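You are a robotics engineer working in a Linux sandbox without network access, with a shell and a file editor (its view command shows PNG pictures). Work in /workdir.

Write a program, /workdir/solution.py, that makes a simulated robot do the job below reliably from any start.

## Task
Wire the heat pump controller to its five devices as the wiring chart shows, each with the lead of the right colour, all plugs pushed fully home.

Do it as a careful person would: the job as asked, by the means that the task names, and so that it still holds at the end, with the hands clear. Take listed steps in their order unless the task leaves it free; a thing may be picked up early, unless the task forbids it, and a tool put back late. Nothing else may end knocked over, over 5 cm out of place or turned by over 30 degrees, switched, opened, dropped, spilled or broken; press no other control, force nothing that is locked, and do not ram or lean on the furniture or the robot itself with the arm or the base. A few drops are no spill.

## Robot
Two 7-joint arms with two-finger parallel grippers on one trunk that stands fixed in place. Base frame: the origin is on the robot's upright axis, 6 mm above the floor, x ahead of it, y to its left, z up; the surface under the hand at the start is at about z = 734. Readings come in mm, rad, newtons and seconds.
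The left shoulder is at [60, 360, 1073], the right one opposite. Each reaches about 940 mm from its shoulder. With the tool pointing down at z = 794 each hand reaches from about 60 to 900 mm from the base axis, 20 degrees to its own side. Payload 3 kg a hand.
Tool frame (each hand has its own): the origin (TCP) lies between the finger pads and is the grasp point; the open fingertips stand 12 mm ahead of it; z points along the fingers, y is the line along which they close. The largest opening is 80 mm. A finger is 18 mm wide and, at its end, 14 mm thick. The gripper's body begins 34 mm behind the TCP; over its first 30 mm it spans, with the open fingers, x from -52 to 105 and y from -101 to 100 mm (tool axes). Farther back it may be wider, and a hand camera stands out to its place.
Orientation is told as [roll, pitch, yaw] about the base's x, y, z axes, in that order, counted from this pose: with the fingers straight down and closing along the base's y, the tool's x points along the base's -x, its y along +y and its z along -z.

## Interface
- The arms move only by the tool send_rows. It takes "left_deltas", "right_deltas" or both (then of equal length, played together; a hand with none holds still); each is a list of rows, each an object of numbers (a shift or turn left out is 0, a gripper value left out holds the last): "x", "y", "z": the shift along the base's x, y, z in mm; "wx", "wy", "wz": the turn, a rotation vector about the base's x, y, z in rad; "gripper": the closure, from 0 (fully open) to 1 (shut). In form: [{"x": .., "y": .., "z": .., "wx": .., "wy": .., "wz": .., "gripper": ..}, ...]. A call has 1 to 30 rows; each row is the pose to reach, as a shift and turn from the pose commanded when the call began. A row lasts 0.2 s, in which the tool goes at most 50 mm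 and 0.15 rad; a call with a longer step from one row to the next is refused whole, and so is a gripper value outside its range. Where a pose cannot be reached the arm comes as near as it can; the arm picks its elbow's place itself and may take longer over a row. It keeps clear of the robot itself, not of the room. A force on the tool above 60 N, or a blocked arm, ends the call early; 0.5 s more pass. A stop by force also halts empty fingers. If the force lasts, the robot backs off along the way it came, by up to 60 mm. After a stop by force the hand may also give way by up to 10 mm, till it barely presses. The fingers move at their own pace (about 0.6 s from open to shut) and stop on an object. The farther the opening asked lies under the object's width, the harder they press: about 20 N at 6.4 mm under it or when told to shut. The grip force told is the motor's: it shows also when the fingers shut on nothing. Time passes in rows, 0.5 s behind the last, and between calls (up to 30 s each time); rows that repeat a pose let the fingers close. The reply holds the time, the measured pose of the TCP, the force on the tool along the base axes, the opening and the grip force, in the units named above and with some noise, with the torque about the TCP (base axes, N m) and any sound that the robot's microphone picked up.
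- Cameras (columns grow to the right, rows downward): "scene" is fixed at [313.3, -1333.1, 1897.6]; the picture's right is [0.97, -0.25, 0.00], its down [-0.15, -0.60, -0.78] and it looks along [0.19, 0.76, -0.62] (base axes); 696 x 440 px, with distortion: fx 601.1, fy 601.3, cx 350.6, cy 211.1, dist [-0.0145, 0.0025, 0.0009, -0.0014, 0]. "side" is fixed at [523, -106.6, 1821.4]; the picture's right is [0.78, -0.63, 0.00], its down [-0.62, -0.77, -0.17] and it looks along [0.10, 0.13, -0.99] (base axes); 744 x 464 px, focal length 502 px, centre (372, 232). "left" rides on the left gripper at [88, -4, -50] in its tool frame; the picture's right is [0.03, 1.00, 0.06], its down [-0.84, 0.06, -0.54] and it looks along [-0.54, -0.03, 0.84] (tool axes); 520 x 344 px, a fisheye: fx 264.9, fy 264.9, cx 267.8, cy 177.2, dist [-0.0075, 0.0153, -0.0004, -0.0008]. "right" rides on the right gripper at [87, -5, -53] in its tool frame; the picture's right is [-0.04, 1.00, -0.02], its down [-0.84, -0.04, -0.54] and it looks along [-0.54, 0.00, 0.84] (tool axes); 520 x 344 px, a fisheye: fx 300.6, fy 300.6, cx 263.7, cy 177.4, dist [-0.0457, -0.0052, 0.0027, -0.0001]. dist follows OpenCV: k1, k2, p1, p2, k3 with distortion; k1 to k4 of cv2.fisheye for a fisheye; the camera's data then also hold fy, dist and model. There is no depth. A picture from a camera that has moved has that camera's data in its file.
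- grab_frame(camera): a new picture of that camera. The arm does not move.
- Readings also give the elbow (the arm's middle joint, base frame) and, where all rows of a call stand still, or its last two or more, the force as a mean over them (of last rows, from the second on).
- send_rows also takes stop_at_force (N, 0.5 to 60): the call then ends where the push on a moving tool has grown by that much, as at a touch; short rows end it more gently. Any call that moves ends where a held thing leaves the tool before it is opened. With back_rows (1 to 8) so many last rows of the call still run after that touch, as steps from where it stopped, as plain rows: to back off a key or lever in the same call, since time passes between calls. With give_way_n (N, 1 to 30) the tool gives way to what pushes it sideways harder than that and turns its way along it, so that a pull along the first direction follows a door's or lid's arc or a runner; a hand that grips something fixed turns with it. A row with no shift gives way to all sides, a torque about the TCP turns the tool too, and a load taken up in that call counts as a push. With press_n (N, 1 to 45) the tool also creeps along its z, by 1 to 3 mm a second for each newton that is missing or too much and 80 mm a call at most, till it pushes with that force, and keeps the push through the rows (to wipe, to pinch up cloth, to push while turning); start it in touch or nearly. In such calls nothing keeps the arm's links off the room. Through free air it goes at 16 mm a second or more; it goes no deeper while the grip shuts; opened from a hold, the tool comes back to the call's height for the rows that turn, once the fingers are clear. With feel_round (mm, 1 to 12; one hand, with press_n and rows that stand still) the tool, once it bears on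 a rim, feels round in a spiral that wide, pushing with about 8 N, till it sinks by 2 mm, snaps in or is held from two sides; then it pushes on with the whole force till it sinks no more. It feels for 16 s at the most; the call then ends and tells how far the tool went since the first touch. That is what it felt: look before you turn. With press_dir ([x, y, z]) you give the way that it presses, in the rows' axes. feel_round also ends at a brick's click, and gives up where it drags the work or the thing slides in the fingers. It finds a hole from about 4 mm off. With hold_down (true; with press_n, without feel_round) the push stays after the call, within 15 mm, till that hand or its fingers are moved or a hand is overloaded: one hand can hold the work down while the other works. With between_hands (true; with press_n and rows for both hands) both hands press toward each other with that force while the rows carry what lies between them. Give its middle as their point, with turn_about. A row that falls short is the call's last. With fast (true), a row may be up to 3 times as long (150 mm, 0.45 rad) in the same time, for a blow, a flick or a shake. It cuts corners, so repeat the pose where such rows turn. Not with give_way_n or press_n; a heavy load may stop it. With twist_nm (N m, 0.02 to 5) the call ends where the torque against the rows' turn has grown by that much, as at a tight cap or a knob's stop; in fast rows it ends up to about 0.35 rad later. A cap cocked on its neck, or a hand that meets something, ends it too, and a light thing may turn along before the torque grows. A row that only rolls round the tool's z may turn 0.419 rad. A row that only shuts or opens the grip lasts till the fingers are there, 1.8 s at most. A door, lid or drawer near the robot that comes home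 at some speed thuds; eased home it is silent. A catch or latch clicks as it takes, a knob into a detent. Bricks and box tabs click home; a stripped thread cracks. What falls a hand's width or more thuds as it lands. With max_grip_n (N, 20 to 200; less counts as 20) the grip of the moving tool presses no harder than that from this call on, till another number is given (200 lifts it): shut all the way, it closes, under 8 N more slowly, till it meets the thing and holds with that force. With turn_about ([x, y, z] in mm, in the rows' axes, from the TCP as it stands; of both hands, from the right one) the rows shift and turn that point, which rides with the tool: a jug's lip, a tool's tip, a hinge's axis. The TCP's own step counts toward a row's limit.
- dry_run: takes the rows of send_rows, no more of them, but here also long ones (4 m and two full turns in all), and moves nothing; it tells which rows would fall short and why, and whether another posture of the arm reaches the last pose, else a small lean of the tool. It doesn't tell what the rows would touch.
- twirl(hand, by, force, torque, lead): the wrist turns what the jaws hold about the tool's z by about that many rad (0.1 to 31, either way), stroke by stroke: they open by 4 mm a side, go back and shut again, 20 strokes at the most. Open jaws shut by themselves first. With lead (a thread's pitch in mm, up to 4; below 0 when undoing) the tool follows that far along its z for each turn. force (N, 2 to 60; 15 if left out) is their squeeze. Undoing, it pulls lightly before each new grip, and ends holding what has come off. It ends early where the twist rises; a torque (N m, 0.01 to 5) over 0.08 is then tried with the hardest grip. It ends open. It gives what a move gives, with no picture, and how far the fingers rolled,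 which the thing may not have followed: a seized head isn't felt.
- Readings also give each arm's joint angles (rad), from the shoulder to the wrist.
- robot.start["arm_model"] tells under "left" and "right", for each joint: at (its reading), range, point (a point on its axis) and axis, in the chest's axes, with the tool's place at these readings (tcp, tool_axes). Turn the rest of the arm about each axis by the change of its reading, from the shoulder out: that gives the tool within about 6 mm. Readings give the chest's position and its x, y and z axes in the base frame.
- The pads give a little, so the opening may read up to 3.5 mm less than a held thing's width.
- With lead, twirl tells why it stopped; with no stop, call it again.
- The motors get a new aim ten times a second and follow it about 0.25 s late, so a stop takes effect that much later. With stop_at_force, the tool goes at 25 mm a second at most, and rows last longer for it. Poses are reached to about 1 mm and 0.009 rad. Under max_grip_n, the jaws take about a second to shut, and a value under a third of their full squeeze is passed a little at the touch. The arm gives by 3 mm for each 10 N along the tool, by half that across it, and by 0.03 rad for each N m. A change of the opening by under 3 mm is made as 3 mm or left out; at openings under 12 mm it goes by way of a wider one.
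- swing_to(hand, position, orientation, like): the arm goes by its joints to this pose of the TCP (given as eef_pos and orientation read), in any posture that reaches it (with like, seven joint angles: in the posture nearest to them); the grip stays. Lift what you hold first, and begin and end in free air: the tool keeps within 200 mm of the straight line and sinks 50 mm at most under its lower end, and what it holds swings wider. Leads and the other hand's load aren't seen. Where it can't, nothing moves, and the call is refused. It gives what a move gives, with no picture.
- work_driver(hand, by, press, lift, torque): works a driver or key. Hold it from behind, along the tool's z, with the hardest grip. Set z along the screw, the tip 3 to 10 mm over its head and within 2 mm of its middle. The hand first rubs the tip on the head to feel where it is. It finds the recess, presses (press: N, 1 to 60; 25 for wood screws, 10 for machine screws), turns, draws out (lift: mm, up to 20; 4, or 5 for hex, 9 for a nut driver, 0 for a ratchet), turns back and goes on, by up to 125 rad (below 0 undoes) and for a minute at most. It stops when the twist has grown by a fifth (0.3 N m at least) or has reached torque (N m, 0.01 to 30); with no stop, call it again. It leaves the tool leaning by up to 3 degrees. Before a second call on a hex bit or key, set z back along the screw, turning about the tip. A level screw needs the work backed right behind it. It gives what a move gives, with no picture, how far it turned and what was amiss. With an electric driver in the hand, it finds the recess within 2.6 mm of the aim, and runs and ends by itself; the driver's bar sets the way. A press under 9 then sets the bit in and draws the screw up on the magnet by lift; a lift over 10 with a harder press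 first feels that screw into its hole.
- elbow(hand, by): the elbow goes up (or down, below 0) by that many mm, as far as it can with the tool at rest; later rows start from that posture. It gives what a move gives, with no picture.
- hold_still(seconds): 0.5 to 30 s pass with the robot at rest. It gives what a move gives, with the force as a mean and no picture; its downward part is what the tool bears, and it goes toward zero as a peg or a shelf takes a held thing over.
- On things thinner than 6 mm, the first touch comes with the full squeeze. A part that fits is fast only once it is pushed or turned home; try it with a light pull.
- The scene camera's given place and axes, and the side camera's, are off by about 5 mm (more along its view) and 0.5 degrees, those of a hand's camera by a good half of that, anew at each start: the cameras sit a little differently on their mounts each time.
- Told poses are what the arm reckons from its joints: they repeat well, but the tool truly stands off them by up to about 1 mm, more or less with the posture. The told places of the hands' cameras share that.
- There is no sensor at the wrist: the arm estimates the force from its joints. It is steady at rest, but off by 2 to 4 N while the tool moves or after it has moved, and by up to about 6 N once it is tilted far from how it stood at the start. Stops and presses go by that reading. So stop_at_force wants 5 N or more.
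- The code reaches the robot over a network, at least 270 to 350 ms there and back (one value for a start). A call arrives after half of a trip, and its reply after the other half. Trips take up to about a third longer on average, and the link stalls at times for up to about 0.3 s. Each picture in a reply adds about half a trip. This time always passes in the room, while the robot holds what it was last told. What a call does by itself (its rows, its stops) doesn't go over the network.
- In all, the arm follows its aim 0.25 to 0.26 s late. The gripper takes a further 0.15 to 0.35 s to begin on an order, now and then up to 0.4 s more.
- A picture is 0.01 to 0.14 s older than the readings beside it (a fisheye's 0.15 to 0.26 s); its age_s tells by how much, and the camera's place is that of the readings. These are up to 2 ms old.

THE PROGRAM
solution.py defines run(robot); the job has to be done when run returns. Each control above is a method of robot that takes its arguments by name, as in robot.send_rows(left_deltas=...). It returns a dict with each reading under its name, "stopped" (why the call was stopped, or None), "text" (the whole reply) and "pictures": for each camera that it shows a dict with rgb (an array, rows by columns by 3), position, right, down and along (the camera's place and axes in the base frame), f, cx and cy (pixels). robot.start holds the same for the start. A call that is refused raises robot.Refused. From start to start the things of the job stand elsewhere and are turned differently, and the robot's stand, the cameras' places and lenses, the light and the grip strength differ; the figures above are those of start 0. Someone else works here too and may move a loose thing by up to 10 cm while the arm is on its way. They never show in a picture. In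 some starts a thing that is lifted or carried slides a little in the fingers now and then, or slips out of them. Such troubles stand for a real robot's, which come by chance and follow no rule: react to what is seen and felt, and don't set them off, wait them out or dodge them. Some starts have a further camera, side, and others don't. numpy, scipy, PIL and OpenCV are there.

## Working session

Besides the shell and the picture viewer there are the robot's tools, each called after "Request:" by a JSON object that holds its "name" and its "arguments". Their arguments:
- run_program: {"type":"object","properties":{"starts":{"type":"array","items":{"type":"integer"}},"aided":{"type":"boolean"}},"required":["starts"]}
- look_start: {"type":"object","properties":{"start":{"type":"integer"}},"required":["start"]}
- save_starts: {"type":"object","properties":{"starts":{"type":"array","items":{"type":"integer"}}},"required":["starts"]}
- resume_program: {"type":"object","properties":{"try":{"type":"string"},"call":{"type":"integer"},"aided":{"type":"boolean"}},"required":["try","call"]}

Start 0 reads:
time_s: 0.0
left_eef_pos: [612.9, 287.1, 1094.6]
left_orientation: [0.0, 0.0, 0.0]
left_wrist_force: [0.0, 0.0, 0.0]
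left_ft_torque: [0.0, 0.0, 0.0]
left_grip_width: 80.0
left_gripper_force: 0.2
left_joint angles: [0.058, 0.012, 0.073, 1.991, -0.002, 1.136, 0.133]
left_elbow: [146.0, 349.0, 1388.0]
right_eef_pos: [530.3, -265.5, 1066.4]
right_orientation: [0.0, 0.0, 0.0]
right_wrist_force: [0.0, 0.0, 0.0]
right_ft_torque: [0.0, 0.0, 0.0]
right_grip_width: 80.0
right_gripper_force: 0.0
right_joint angles: [0.105, -0.195, 0.091, 2.302, 0.021, 1.035, 0.183]
right_elbow: [78.0, -351.0, 1398.8]
chest position: [-0.0, -0.1, 1072.9]
chest axes: [[1.0, -0.0004, 0.0], [0.0004, 1.0, 0.0], [0.0, 0.0, 1.0]]
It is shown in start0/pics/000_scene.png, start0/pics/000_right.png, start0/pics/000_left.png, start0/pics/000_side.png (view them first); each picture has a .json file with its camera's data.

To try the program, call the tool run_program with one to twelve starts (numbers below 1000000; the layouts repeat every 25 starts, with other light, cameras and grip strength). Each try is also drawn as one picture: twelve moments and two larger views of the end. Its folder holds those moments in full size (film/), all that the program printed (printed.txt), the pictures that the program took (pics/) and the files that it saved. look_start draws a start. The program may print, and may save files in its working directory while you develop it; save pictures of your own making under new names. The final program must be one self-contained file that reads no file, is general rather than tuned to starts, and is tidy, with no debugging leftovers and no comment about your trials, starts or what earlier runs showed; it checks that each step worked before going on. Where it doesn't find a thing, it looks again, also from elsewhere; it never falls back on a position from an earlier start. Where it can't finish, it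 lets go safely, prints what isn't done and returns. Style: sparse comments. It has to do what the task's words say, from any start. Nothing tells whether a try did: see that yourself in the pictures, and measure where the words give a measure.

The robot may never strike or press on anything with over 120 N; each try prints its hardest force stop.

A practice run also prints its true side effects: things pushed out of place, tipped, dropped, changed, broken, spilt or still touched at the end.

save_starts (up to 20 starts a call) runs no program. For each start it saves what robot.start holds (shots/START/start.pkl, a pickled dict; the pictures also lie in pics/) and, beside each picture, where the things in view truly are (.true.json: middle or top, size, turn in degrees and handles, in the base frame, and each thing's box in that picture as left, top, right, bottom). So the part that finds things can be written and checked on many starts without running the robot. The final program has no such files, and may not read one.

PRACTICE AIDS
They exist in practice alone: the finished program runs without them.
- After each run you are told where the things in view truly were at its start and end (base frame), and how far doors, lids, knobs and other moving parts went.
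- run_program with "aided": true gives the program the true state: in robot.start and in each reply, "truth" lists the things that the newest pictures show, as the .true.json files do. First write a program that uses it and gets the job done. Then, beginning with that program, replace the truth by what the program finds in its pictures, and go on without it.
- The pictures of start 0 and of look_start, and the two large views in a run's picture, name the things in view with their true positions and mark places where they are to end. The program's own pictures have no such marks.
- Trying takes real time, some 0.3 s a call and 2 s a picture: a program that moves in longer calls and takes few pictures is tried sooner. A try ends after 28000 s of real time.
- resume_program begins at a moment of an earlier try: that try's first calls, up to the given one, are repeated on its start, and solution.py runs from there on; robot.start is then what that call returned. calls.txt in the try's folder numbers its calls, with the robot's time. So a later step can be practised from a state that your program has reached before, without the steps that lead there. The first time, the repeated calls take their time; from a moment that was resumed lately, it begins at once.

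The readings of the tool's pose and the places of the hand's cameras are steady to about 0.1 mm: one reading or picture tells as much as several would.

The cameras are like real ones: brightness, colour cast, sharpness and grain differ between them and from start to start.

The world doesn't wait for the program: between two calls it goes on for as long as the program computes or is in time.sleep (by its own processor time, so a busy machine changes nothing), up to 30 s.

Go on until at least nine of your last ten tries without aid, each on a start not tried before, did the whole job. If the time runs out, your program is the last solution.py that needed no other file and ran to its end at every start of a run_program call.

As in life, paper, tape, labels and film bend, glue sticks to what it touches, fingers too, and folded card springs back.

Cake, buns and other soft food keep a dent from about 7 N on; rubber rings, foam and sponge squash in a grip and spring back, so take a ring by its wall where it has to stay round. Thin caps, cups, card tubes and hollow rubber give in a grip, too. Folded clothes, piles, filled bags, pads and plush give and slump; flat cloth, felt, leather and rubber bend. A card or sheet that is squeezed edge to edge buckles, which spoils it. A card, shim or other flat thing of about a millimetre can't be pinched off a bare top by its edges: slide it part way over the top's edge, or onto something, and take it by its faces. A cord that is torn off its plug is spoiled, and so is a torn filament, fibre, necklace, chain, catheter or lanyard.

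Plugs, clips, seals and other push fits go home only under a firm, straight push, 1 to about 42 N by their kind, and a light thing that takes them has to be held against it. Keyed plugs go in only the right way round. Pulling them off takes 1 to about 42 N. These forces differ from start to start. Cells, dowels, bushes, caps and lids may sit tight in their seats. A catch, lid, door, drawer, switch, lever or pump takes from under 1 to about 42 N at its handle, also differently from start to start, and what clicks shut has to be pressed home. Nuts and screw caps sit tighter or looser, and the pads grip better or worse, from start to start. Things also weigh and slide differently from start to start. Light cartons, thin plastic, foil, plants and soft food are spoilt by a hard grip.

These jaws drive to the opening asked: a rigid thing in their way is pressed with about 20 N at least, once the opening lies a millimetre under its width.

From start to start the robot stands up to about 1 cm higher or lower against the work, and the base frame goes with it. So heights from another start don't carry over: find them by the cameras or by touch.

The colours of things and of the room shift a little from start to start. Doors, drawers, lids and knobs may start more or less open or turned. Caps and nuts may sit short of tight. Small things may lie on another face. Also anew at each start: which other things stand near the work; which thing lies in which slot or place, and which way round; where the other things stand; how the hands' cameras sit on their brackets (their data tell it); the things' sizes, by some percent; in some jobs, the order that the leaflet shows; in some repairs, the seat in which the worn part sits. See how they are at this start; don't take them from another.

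```bash
cd /workdir; ls -laR . | head -50; cat start0/pics/*.json; nproc; free -g; python3 -V
```

```text
.:
total 16
drwxr-xr-x  4 agent agent 4096 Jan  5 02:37 .
drwxr-xr-x 22 root  root  4096 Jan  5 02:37 ..
drwxr-xr-x  2 agent agent 4096 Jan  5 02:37 pics
drwxr-xr-x  3 agent agent 4096 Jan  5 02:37 start0

./pics:
total 8
drwxr-xr-x 2 agent agent 4096 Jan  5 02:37 .
drwxr-xr-x 4 agent agent 4096 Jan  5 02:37 ..

./start0:
total 12
drwxr-xr-x 3 agent agent 4096 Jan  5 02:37 .
drwxr-xr-x 4 agent agent 4096 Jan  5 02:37 ..
drwxr-xr-x 2 agent agent 4096 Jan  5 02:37 pics

./start0/pics:
total 1516
drwxr-xr-x 2 agent agent   4096 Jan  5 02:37 .
drwxr-xr-x 3 agent agent   4096 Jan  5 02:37 ..
-rw-r--r-- 1 agent agent    275 Jan  1  1970 000_left.json
-rw-r--r-- 1 agent agent 295689 Jan  1  1970 000_left.png
-rw-r--r-- 1 agent agent    275 Jan  1  1970 000_right.json
-rw-r--r-- 1 agent agent 255369 Jan  1  1970 000_right.png
-rw-r--r-- 1 agent agent    277 Jan  1  1970 000_scene.json
-rw-r--r-- 1 agent agent 480746 Jan  1  1970 000_scene.png
-rw-r--r-- 1 agent agent    194 Jan  1  1970 000_side.json
-rw-r--r-- 1 agent agent 484732 Jan  1  1970 000_side.png
{"position": [524.5, 283.7, 1143.9], "right": [-0.0325, 0.9977, -0.0594], "down": [0.8391, 0.0595, 0.5407], "along": [0.543, -0.0323, -0.8391], "f": 264.9, "cx": 267.8, "cy": 177.2, "fy": 264.9, "dist": [-0.0075, 0.0153, -0.0004, -0.0008], "model": "fisheye", "age_s": 0.238}{"position": [443.3, -270.2, 1120.4], "right": [0.0342, 0.9991, 0.0237], "down": [0.8398, -0.0415, 0.5414], "along": [0.5418, 0.0013, -0.8404], "f": 300.6, "cx": 263.7, "cy": 177.4, "fy": 300.6, "dist": [-0.0457, -0.0052, 0.0027, -0.0001], "model": "fisheye", "age_s": 0.179}{"position": [313.3, -1333.1, 1897.6], "right": [0.9695, -0.2452, 0.0], "down":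 [-0.1523, -0.6022, -0.7837], "along": [0.1922, 0.7597, -0.6212], "f": 601.1, "cx": 350.6, "cy": 211.1, "fy": 601.3, "dist": [-0.0145, 0.0025, 0.0009, -0.0014, 0], "model": "radial", "age_s": 0.045}{"position": [523.0, -106.6, 1821.4], "right": [0.7777, -0.6287, 0.0], "down": [-0.62, -0.7669, -0.166], "along": [0.1043, 0.1291, -0.9861], "f": 501.5, "cx": 372.0, "cy": 232.0, "age_s": 0.034}2
               total        used        free      shared  buff/cache   available
Mem:               3           0           3           0           0           3
Swap:              0           0           0
Python 3.13.15
```

View /workdir/start0/pics/000_scene.png

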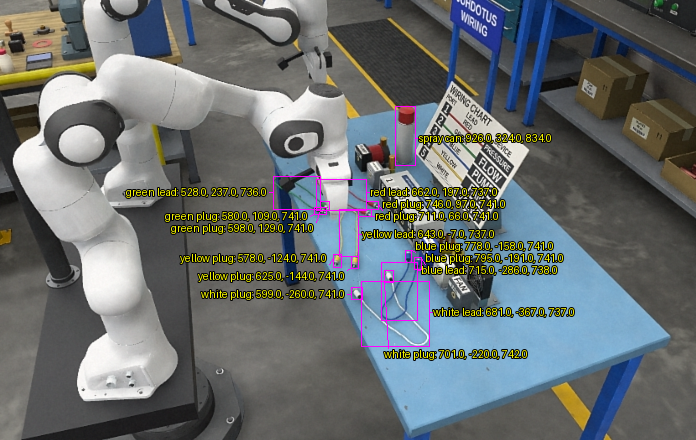

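View /workdir/start0/pics/000_right.png

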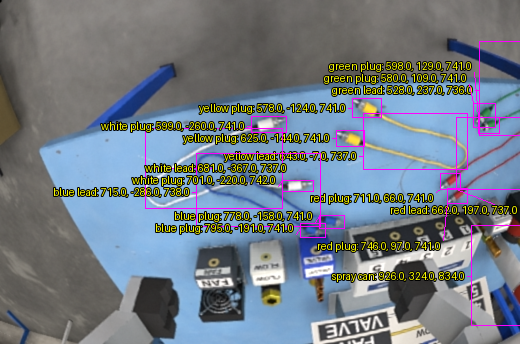

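View /workdir/start0/pics/000_left.png

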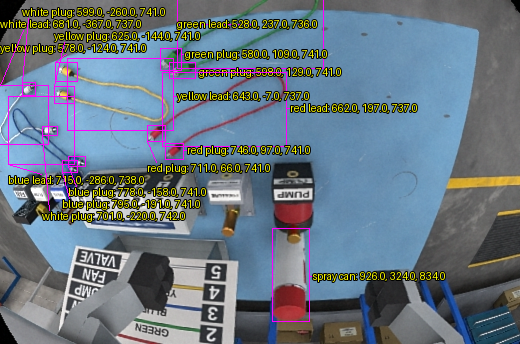

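View /workdir/start0/pics/000_side.png

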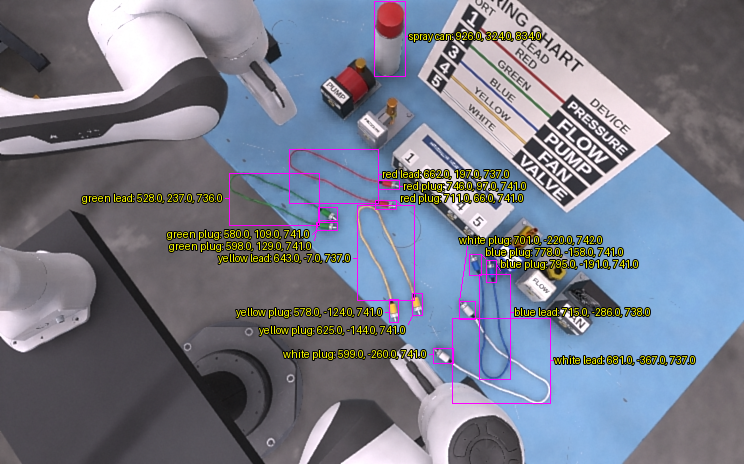

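Request:
{"name": "save_starts", "arguments": {"starts": [0,1,2,3,4,5,6,7,8,9,10,11,12,13,14,15,16,17,18,19]}}

```text
shots/0: start.pkl, pics/000_scene.true.json, pics/000_right.true.json, pics/000_left.true.json, pics/000_side.true.json
shots/1: start.pkl, pics/000_scene.true.json, pics/000_right.true.json, pics/000_left.true.json, pics/000_side.true.json
shots/2: start.pkl, pics/000_scene.true.json, pics/000_right.true.json, pics/000_left.true.json, pics/000_side.true.json
shots/3: start.pkl, pics/000_scene.true.json, pics/000_right.true.json, pics/000_left.true.json, pics/000_side.true.json
shots/4: start.pkl, pics/000_scene.true.json, pics/000_right.true.json, pics/000_left.true.json, pics/000_side.true.json
shots/5: start.pkl, pics/000_scene.true.json, pics/000_right.true.json, pics/000_left.true.json, pics/000_side.true.json
shots/6: start.pkl, pics/000_scene.true.json, pics/000_right.true.json, pics/000_left.true.json, pics/000_side.true.json
shots/7: start.pkl, pics/000_scene.true.json, pics/000_right.true.json, pics/000_left.true.json, pics/000_side.true.json
shots/8: start.pkl, pics/000_scene.true.json, pics/000_right.true.json, pics/000_left.true.json, pics/000_side.true.json
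shots/9: start.pkl, pics/000_scene.true.json, pics/000_right.true.json, pics/000_left.true.json, pics/000_side.true.json
shots/10: start.pkl, pics/000_scene.true.json, pics/000_right.true.json, pics/000_left.true.json, pics/000_side.true.json
shots/11: start.pkl, pics/000_scene.true.json, pics/000_right.true.json, pics/000_left.true.json, pics/000_side.true.json
shots/12: start.pkl, pics/000_scene.true.json, pics/000_right.true.json, pics/000_left.true.json, pics/000_side.true.json
shots/13: start.pkl, pics/000_scene.true.json, pics/000_right.true.json, pics/000_left.true.json, pics/000_side.true.json
shots/14: start.pkl, pics/000_scene.true.json, pics/000_right.true.json, pics/000_left.true.json, pics/000_side.true.json
shots/15: start.pkl, pics/000_scene.true.json, pics/000_right.true.json, pics/000_left.true.json, pics/000_side.true.json
shots/16: start.pkl, pics/000_scene.true.json, pics/000_right.true.json, pics/000_left.true.json, pics/000_side.true.json
shots/17: start.pkl, pics/000_scene.true.json, pics/000_right.true.json, pics/000_left.true.json, pics/000_side.true.json
shots/18: start.pkl, pics/000_scene.true.json, pics/000_right.true.json, pics/000_left.true.json, pics/000_side.true.json
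shots/19: start.pkl, pics/000_scene.true.json, pics/000_right.true.json, pics/000_left.true.json, pics/000_side.true.json
```

```bash
cd /workdir; ls -R shots | head -40; cat shots/0/pics/*side.true.json
```

```text
shots:
0
1
10
11
12
13
14
15
16
17
18
19
2
3
4
5
6
7
8
9

shots/0:
pics
start.pkl

shots/0/pics:
000_left.json
000_left.png
000_left.true.json
000_right.json
000_right.png
000_right.true.json
000_scene.json
000_scene.png
000_scene.true.json
000_side.json
000_side.png
000_side.true.json

{"time_s": 0.0, "things": [{"name": "green lead", "centre": [528.0, 237.0, 736.0], "corners": [[565.0, 126.0, 741.0], [591.0, 149.0, 741.0], [494.0, 329.0, 736.0], [466.0, 314.0, 733.0]], "top_z": 741.0, "box": [229, 173, 319, 225]}, {"name": "green plug", "centre": [580.0, 109.0, 741.0], "size": [14.0, 14.0, 47.0], "yaw": -139.0, "tilt": 90, "foot_top_z": [734.0, 748.0], "box": [316, 222, 337, 230]}, {"name": "green plug", "centre": [598.0, 129.0, 741.0], "size": [14.0, 14.0, 47.0], "yaw": -162.0, "tilt": 90, "foot_top_z": [734.0, 748.0], "box": [318, 207, 337, 220]}, {"name": "red lead", "centre": [662.0, 197.0, 737.0], "corners": [[698.0, 83.0, 741.0], [733.0, 114.0, 741.0], [635.0, 290.0, 736.0], [604.0, 275.0, 736.0]], "top_z": 741.0, "box": [289, 149, 378, 203]}, {"name": "red plug", "centre": [711.0, 66.0, 741.0], "size": [14.0, 14.0, 47.0], "yaw": -142.0, "tilt": 90, "foot_top_z": [734.0, 748.0], "box": [375, 200, 396, 209]}, {"name": "red plug", "centre": [746.0, 97.0, 741.0], "size": [14.0, 14.0, 47.0], "yaw": -142.0, "tilt": 90, "foot_top_z": [734.0, 748.0], "box": [378, 180, 399, 189]}, {"name": "yellow lead", "centre": [643.0, -7.0, 737.0], "corners": [[633.0, -124.0, 741.0], [685.0, 80.0, 736.0], [656.0, 92.0, 736.0], [587.0, -104.0, 741.0]], "top_z": 741.0, "box":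 [357, 205, 414, 300]}, {"name": "yellow plug", "centre": [578.0, -124.0, 741.0], "size": [14.0, 14.0, 47.0], "yaw": 153.0, "tilt": 90, "foot_top_z": [734.0, 748.0], "box": [389, 299, 398, 322]}, {"name": "yellow plug", "centre": [625.0, -144.0, 741.0], "size": [14.0, 14.0, 47.0], "yaw": 157.0, "tilt": 90, "foot_top_z": [734.0, 748.0], "box": [412, 293, 422, 315]}, {"name": "blue lead", "centre": [715.0, -286.0, 738.0], "corners": [[670.0, -369.0, 738.0], [785.0, -210.0, 741.0], [772.0, -179.0, 741.0], [644.0, -350.0, 736.0]], "top_z": 741.0, "box": [479, 274, 510, 379]}, {"name": "blue plug", "centre": [778.0, -158.0, 741.0], "size": [14.0, 14.0, 47.0], "yaw": -18.0, "tilt": 90, "foot_top_z": [734.0, 748.0], "box": [469, 254, 481, 275]}, {"name": "blue plug", "centre": [795.0, -191.0, 741.0], "size": [14.0, 14.0, 47.0], "yaw": -30.0, "tilt": 90, "foot_top_z": [734.0, 748.0], "box": [486, 260, 496, 282]}, {"name": "white lead", "centre": [681.0, -367.0, 737.0], "corners": [[692.0, -458.0, 736.0], [730.0, -450.0, 736.0], [702.0, -242.0, 742.0], [604.0, -281.0, 741.0]], "top_z": 742.0, "box": [452, 318, 550, 403]}, {"name": "white plug", "centre": [599.0, -260.0, 741.0], "size": [14.0, 14.0, 47.0], "yaw": 14.0, "tilt": 90, "foot_top_z": [734.0, 748.0], "box": [433, 348, 453, 363]}, {"name": "white plug", "centre": [701.0, -220.0, 742.0], "size": [14.0, 14.0, 47.0], "yaw": 3.0, "tilt": 88, "foot_top_z": [734.0, 750.0], "box": [459, 301, 475, 319]}, {"name": "spray can", "centre": [926.0, 324.0, 834.0], "size": [54.0, 54.0, 200.0], "yaw": 134.0, "tilt": 0, "foot_top_z": [734.0, 934.0], "box": [374, 1, 405, 76]}]}
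```

Request:
{"name": "save_starts", "arguments": {"starts": [20,21,22,23,24,25,26,27,28,29,30,31,32,33,34,35,36,37,38,39]}}

```text
shots/20: start.pkl, pics/000_scene.true.json, pics/000_right.true.json, pics/000_left.true.json, pics/000_side.true.json
shots/21: start.pkl, pics/000_scene.true.json, pics/000_right.true.json, pics/000_left.true.json, pics/000_side.true.json
shots/22: start.pkl, pics/000_scene.true.json, pics/000_right.true.json, pics/000_left.true.json, pics/000_side.true.json
shots/23: start.pkl, pics/000_scene.true.json, pics/000_right.true.json, pics/000_left.true.json, pics/000_side.true.json
shots/24: start.pkl, pics/000_scene.true.json, pics/000_right.true.json, pics/000_left.true.json, pics/000_side.true.json
shots/25: start.pkl, pics/000_scene.true.json, pics/000_right.true.json, pics/000_left.true.json, pics/000_side.true.json
shots/26: start.pkl, pics/000_scene.true.json, pics/000_right.true.json, pics/000_left.true.json, pics/000_side.true.json
shots/27: start.pkl, pics/000_scene.true.json, pics/000_right.true.json, pics/000_left.true.json, pics/000_side.true.json
shots/28: start.pkl, pics/000_scene.true.json, pics/000_right.true.json, pics/000_left.true.json, pics/000_side.true.json
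shots/29: start.pkl, pics/000_scene.true.json, pics/000_right.true.json, pics/000_left.true.json, pics/000_side.true.json
shots/30: start.pkl, pics/000_scene.true.json, pics/000_right.true.json, pics/000_left.true.json, pics/000_side.true.json
shots/31: start.pkl, pics/000_scene.true.json, pics/000_right.true.json, pics/000_left.true.json, pics/000_side.true.json
shots/32: start.pkl, pics/000_scene.true.json, pics/000_right.true.json, pics/000_left.true.json, pics/000_side.true.json
shots/33: start.pkl, pics/000_scene.true.json, pics/000_right.true.json, pics/000_left.true.json, pics/000_side.true.json
shots/34: start.pkl, pics/000_scene.true.json, pics/000_right.true.json, pics/000_left.true.json, pics/000_side.true.json
shots/35: start.pkl, pics/000_scene.true.json, pics/000_right.true.json, pics/000_left.true.json, pics/000_side.true.json
shots/36: start.pkl, pics/000_scene.true.json, pics/000_right.true.json, pics/000_left.true.json, pics/000_side.true.json
shots/37: start.pkl, pics/000_scene.true.json, pics/000_right.true.json, pics/000_left.true.json, pics/000_side.true.json
shots/38: start.pkl, pics/000_scene.true.json, pics/000_right.true.json, pics/000_left.true.json, pics/000_side.true.json
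shots/39: start.pkl, pics/000_scene.true.json, pics/000_right.true.json, pics/000_left.true.json, pics/000_side.true.json
```

```bash
cd /workdir; mkdir -p tmp tools; python3 -c "
import pickle
d=pickle.load(open('shots/0/start.pkl','rb'))
for k,v in d.items():
    if k=='pictures':
        for c,p in v.items(): print(c,{a:(b if a!='rgb' else b.shape) for a,b in p.items()})
    else: print(k,repr(v))
"; pip list 2>/dev/null; which gcc g++ cc; fc-list | head
python3 -c "
from PIL import Image
im=Image.open('shots/0/pics/000_side.png'); im.resize((im.width*2,im.height*2),Image.LANCZOS).save('tmp/a.png')
im=Image.open('shots/0/pics/000_right.png'); im.resize((im.width*3,im.height*3),Image.LANCZOS).save('tmp/b.png')
"
```

```text
stopped None
text 'time_s: 0.0\nleft_eef_pos: [612.9, 287.1, 1094.6]\nleft_orientation: [0.0, 0.0, 0.0]\nleft_wrist_force: [0.0, 0.0, 0.0]\nleft_ft_torque: [0.0, 0.0, 0.0]\nleft_grip_width: 80.0\nleft_gripper_force: 0.2\nleft_joint angles: [0.058, 0.012, 0.073, 1.991, -0.002, 1.136, 0.133]\nleft_elbow: [146.0, 349.0, 1388.0]\nright_eef_pos: [530.3, -265.5, 1066.4]\nright_orientation: [0.0, 0.0, 0.0]\nright_wrist_force: [0.0, 0.0, 0.0]\nright_ft_torque: [0.0, 0.0, 0.0]\nright_grip_width: 80.0\nright_gripper_force: 0.0\nright_joint angles: [0.105, -0.195, 0.091, 2.302, 0.021, 1.035, 0.183]\nright_elbow: [78.0, -351.0, 1398.8]\nchest position: [-0.0, -0.1, 1072.9]\nchest axes: [[1.0, -0.0004, 0.0], [0.0004, 1.0, 0.0], [0.0, 0.0, 1.0]]'
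time_s 0.0
left_eef_pos [612.9, 287.1, 1094.6]
left_orientation [0.0, 0.0, 0.0]
left_wrist_force [0.0, 0.0, 0.0]
left_ft_torque [0.0, 0.0, 0.0]
left_grip_width 80.0
left_gripper_force 0.2
left_joint angles [0.058, 0.012, 0.073, 1.991, -0.002, 1.136, 0.133]
left_elbow [146.0, 349.0, 1388.0]
right_eef_pos [530.3, -265.5, 1066.4]
right_orientation [0.0, 0.0, 0.0]
right_wrist_force [0.0, 0.0, 0.0]
right_ft_torque [0.0, 0.0, 0.0]
right_grip_width 80.0
right_gripper_force 0.0
right_joint angles [0.105, -0.195, 0.091, 2.302, 0.021, 1.035, 0.183]
right_elbow [78.0, -351.0, 1398.8]
chest position [-0.0, -0.1, 1072.9]
chest axes [[1.0, -0.0004, 0.0], [0.0004, 1.0, 0.0], [0.0, 0.0, 1.0]]
scene {'position': array([  313.3, -1333.1,  1897.6]), 'right': array([ 0.9695, -0.2452,  0.    ]), 'down': array([-0.1523, -0.6022, -0.7837]), 'along': array([ 0.1922,  0.7597, -0.6212]), 'f': 601.1, 'cx': 350.6, 'cy': 211.1, 'fy': 601.3, 'dist': array([-0.0145,  0.0025,  0.0009, -0.0014,  0.    ]), 'model': 'radial', 'age_s': 0.045, 'rgb': (440, 696, 3)}
right {'position': array([ 443.3, -270.2, 1120.4]), 'right': array([0.0342, 0.9991, 0.0237]), 'down': array([ 0.8398, -0.0415,  0.5414]), 'along': array([ 0.5418,  0.0013, -0.8404]), 'f': 300.6, 'cx': 263.7, 'cy': 177.4, 'fy': 300.6, 'dist': array([-0.0457, -0.0052,  0.0027, -0.0001]), 'model': 'fisheye', 'age_s': 0.179, 'rgb': (344, 520, 3)}
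left {'position': array([ 524.5,  283.7, 1143.9]), 'right': array([-0.0325,  0.9977, -0.0594]), 'down': array([0.8391, 0.0595, 0.5407]), 'along': array([ 0.543 , -0.0323, -0.8391]), 'f': 264.9, 'cx': 267.8, 'cy': 177.2, 'fy': 264.9, 'dist': array([-0.0075,  0.0153, -0.0004, -0.0008]), 'model': 'fisheye', 'age_s': 0.238, 'rgb': (344, 520, 3)}
side {'position': array([ 523. , -106.6, 1821.4]), 'right': array([ 0.7777, -0.6287,  0.    ]), 'down': array([-0.62  , -0.7669, -0.166 ]), 'along': array([ 0.1043,  0.1291, -0.9861]), 'f': 501.5, 'cx': 372.0, 'cy': 232.0, 'age_s': 0.034, 'rgb': (464, 744, 3)}
arm_model {'left': {'at': [0.05725, 0.01257, 0.07365, 1.99194, -0.00087, 1.13656, 0.13177], 'range': [[-2.86234, 2.86234], [-1.72788, 1.72788], [-2.86234, 2.86234], [0.10472, 3.03687], [-2.86234, 2.86234], [-0.57596, 3.12414], [-3.64774, 2.07694]], 'point': [[60.0, 360.0, 0.0], [60.0, 360.0, 0.0], [64.0, 359.8, 316.0], [145.7, 349.0, 314.9], [525.6, 298.9, 228.4], [525.6, 298.9, 228.4], [612.9, 287.4, 121.5]], 'axis': [[0.0, 0.0, -1.0], [0.0573, 0.9984, 0.0], [-0.0125, 0.0007, -0.9999], [0.1306, 0.9914, -0.0009], [-0.8996, 0.1189, 0.4202], [0.1309, 0.9914, -0.0001], [-0.0004, 0.0002, 1.0]], 'slides': [False, False, False, False, False, False, False], 'tcp': [612.9, 287.3, 21.5], 'tool_axes': [[-1.0, -0.0005, -0.0004], [-0.0005, 1.0, -0.0002], [0.0004, -0.0002, -1.0]]}, 'right': {'at': [0.10437, -0.19583, 0.09076, 2.30261, 0.02059, 1.03446, 0.18326], 'range': [[-2.86234, 2.86234], [-1.72788, 1.72788], [-2.86234, 2.86234], [0.10472, 3.03687], [-2.86234, 2.86234], [-0.57596, 3.12414], [-3.64774, 2.07694]], 'point': [[60.0, -360.0, 0.0], [60.0, -360.0, 0.0], [-1.2, -366.4, 310.0], [78.2, -350.6, 325.9], [443.9, -281.2, 200.5], [443.9, -281.2, 200.5], [530.4, -265.2, 93.5]], 'axis':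 [[0.0, 0.0, 1.0], [-0.1042, 0.9946, 0.0], [-0.1936, -0.0203, 0.9809], [-0.1921, 0.9812, -0.0176], [0.8451, 0.1563, -0.5112], [-0.1819, 0.9833, 0.0], [-0.0002, 0.0, -1.0]], 'slides': [False, False, False, False, False, False, False], 'tcp': [530.4, -265.2, -6.5], 'tool_axes': [[-1.0, 0.0003, 0.0002], [0.0003, 1.0, 0.0], [-0.0002, 0.0, -1.0]]}}which: no gcc in (/usr/local/sbin:/usr/local/bin:/usr/sbin:/usr/bin:/sbin:/bin)
which: no g++ in (/usr/local/sbin:/usr/local/bin:/usr/sbin:/usr/bin:/sbin:/bin)
which: no cc in (/usr/local/sbin:/usr/local/bin:/usr/sbin:/usr/bin:/sbin:/bin)
bash: fc-list: command not found
```

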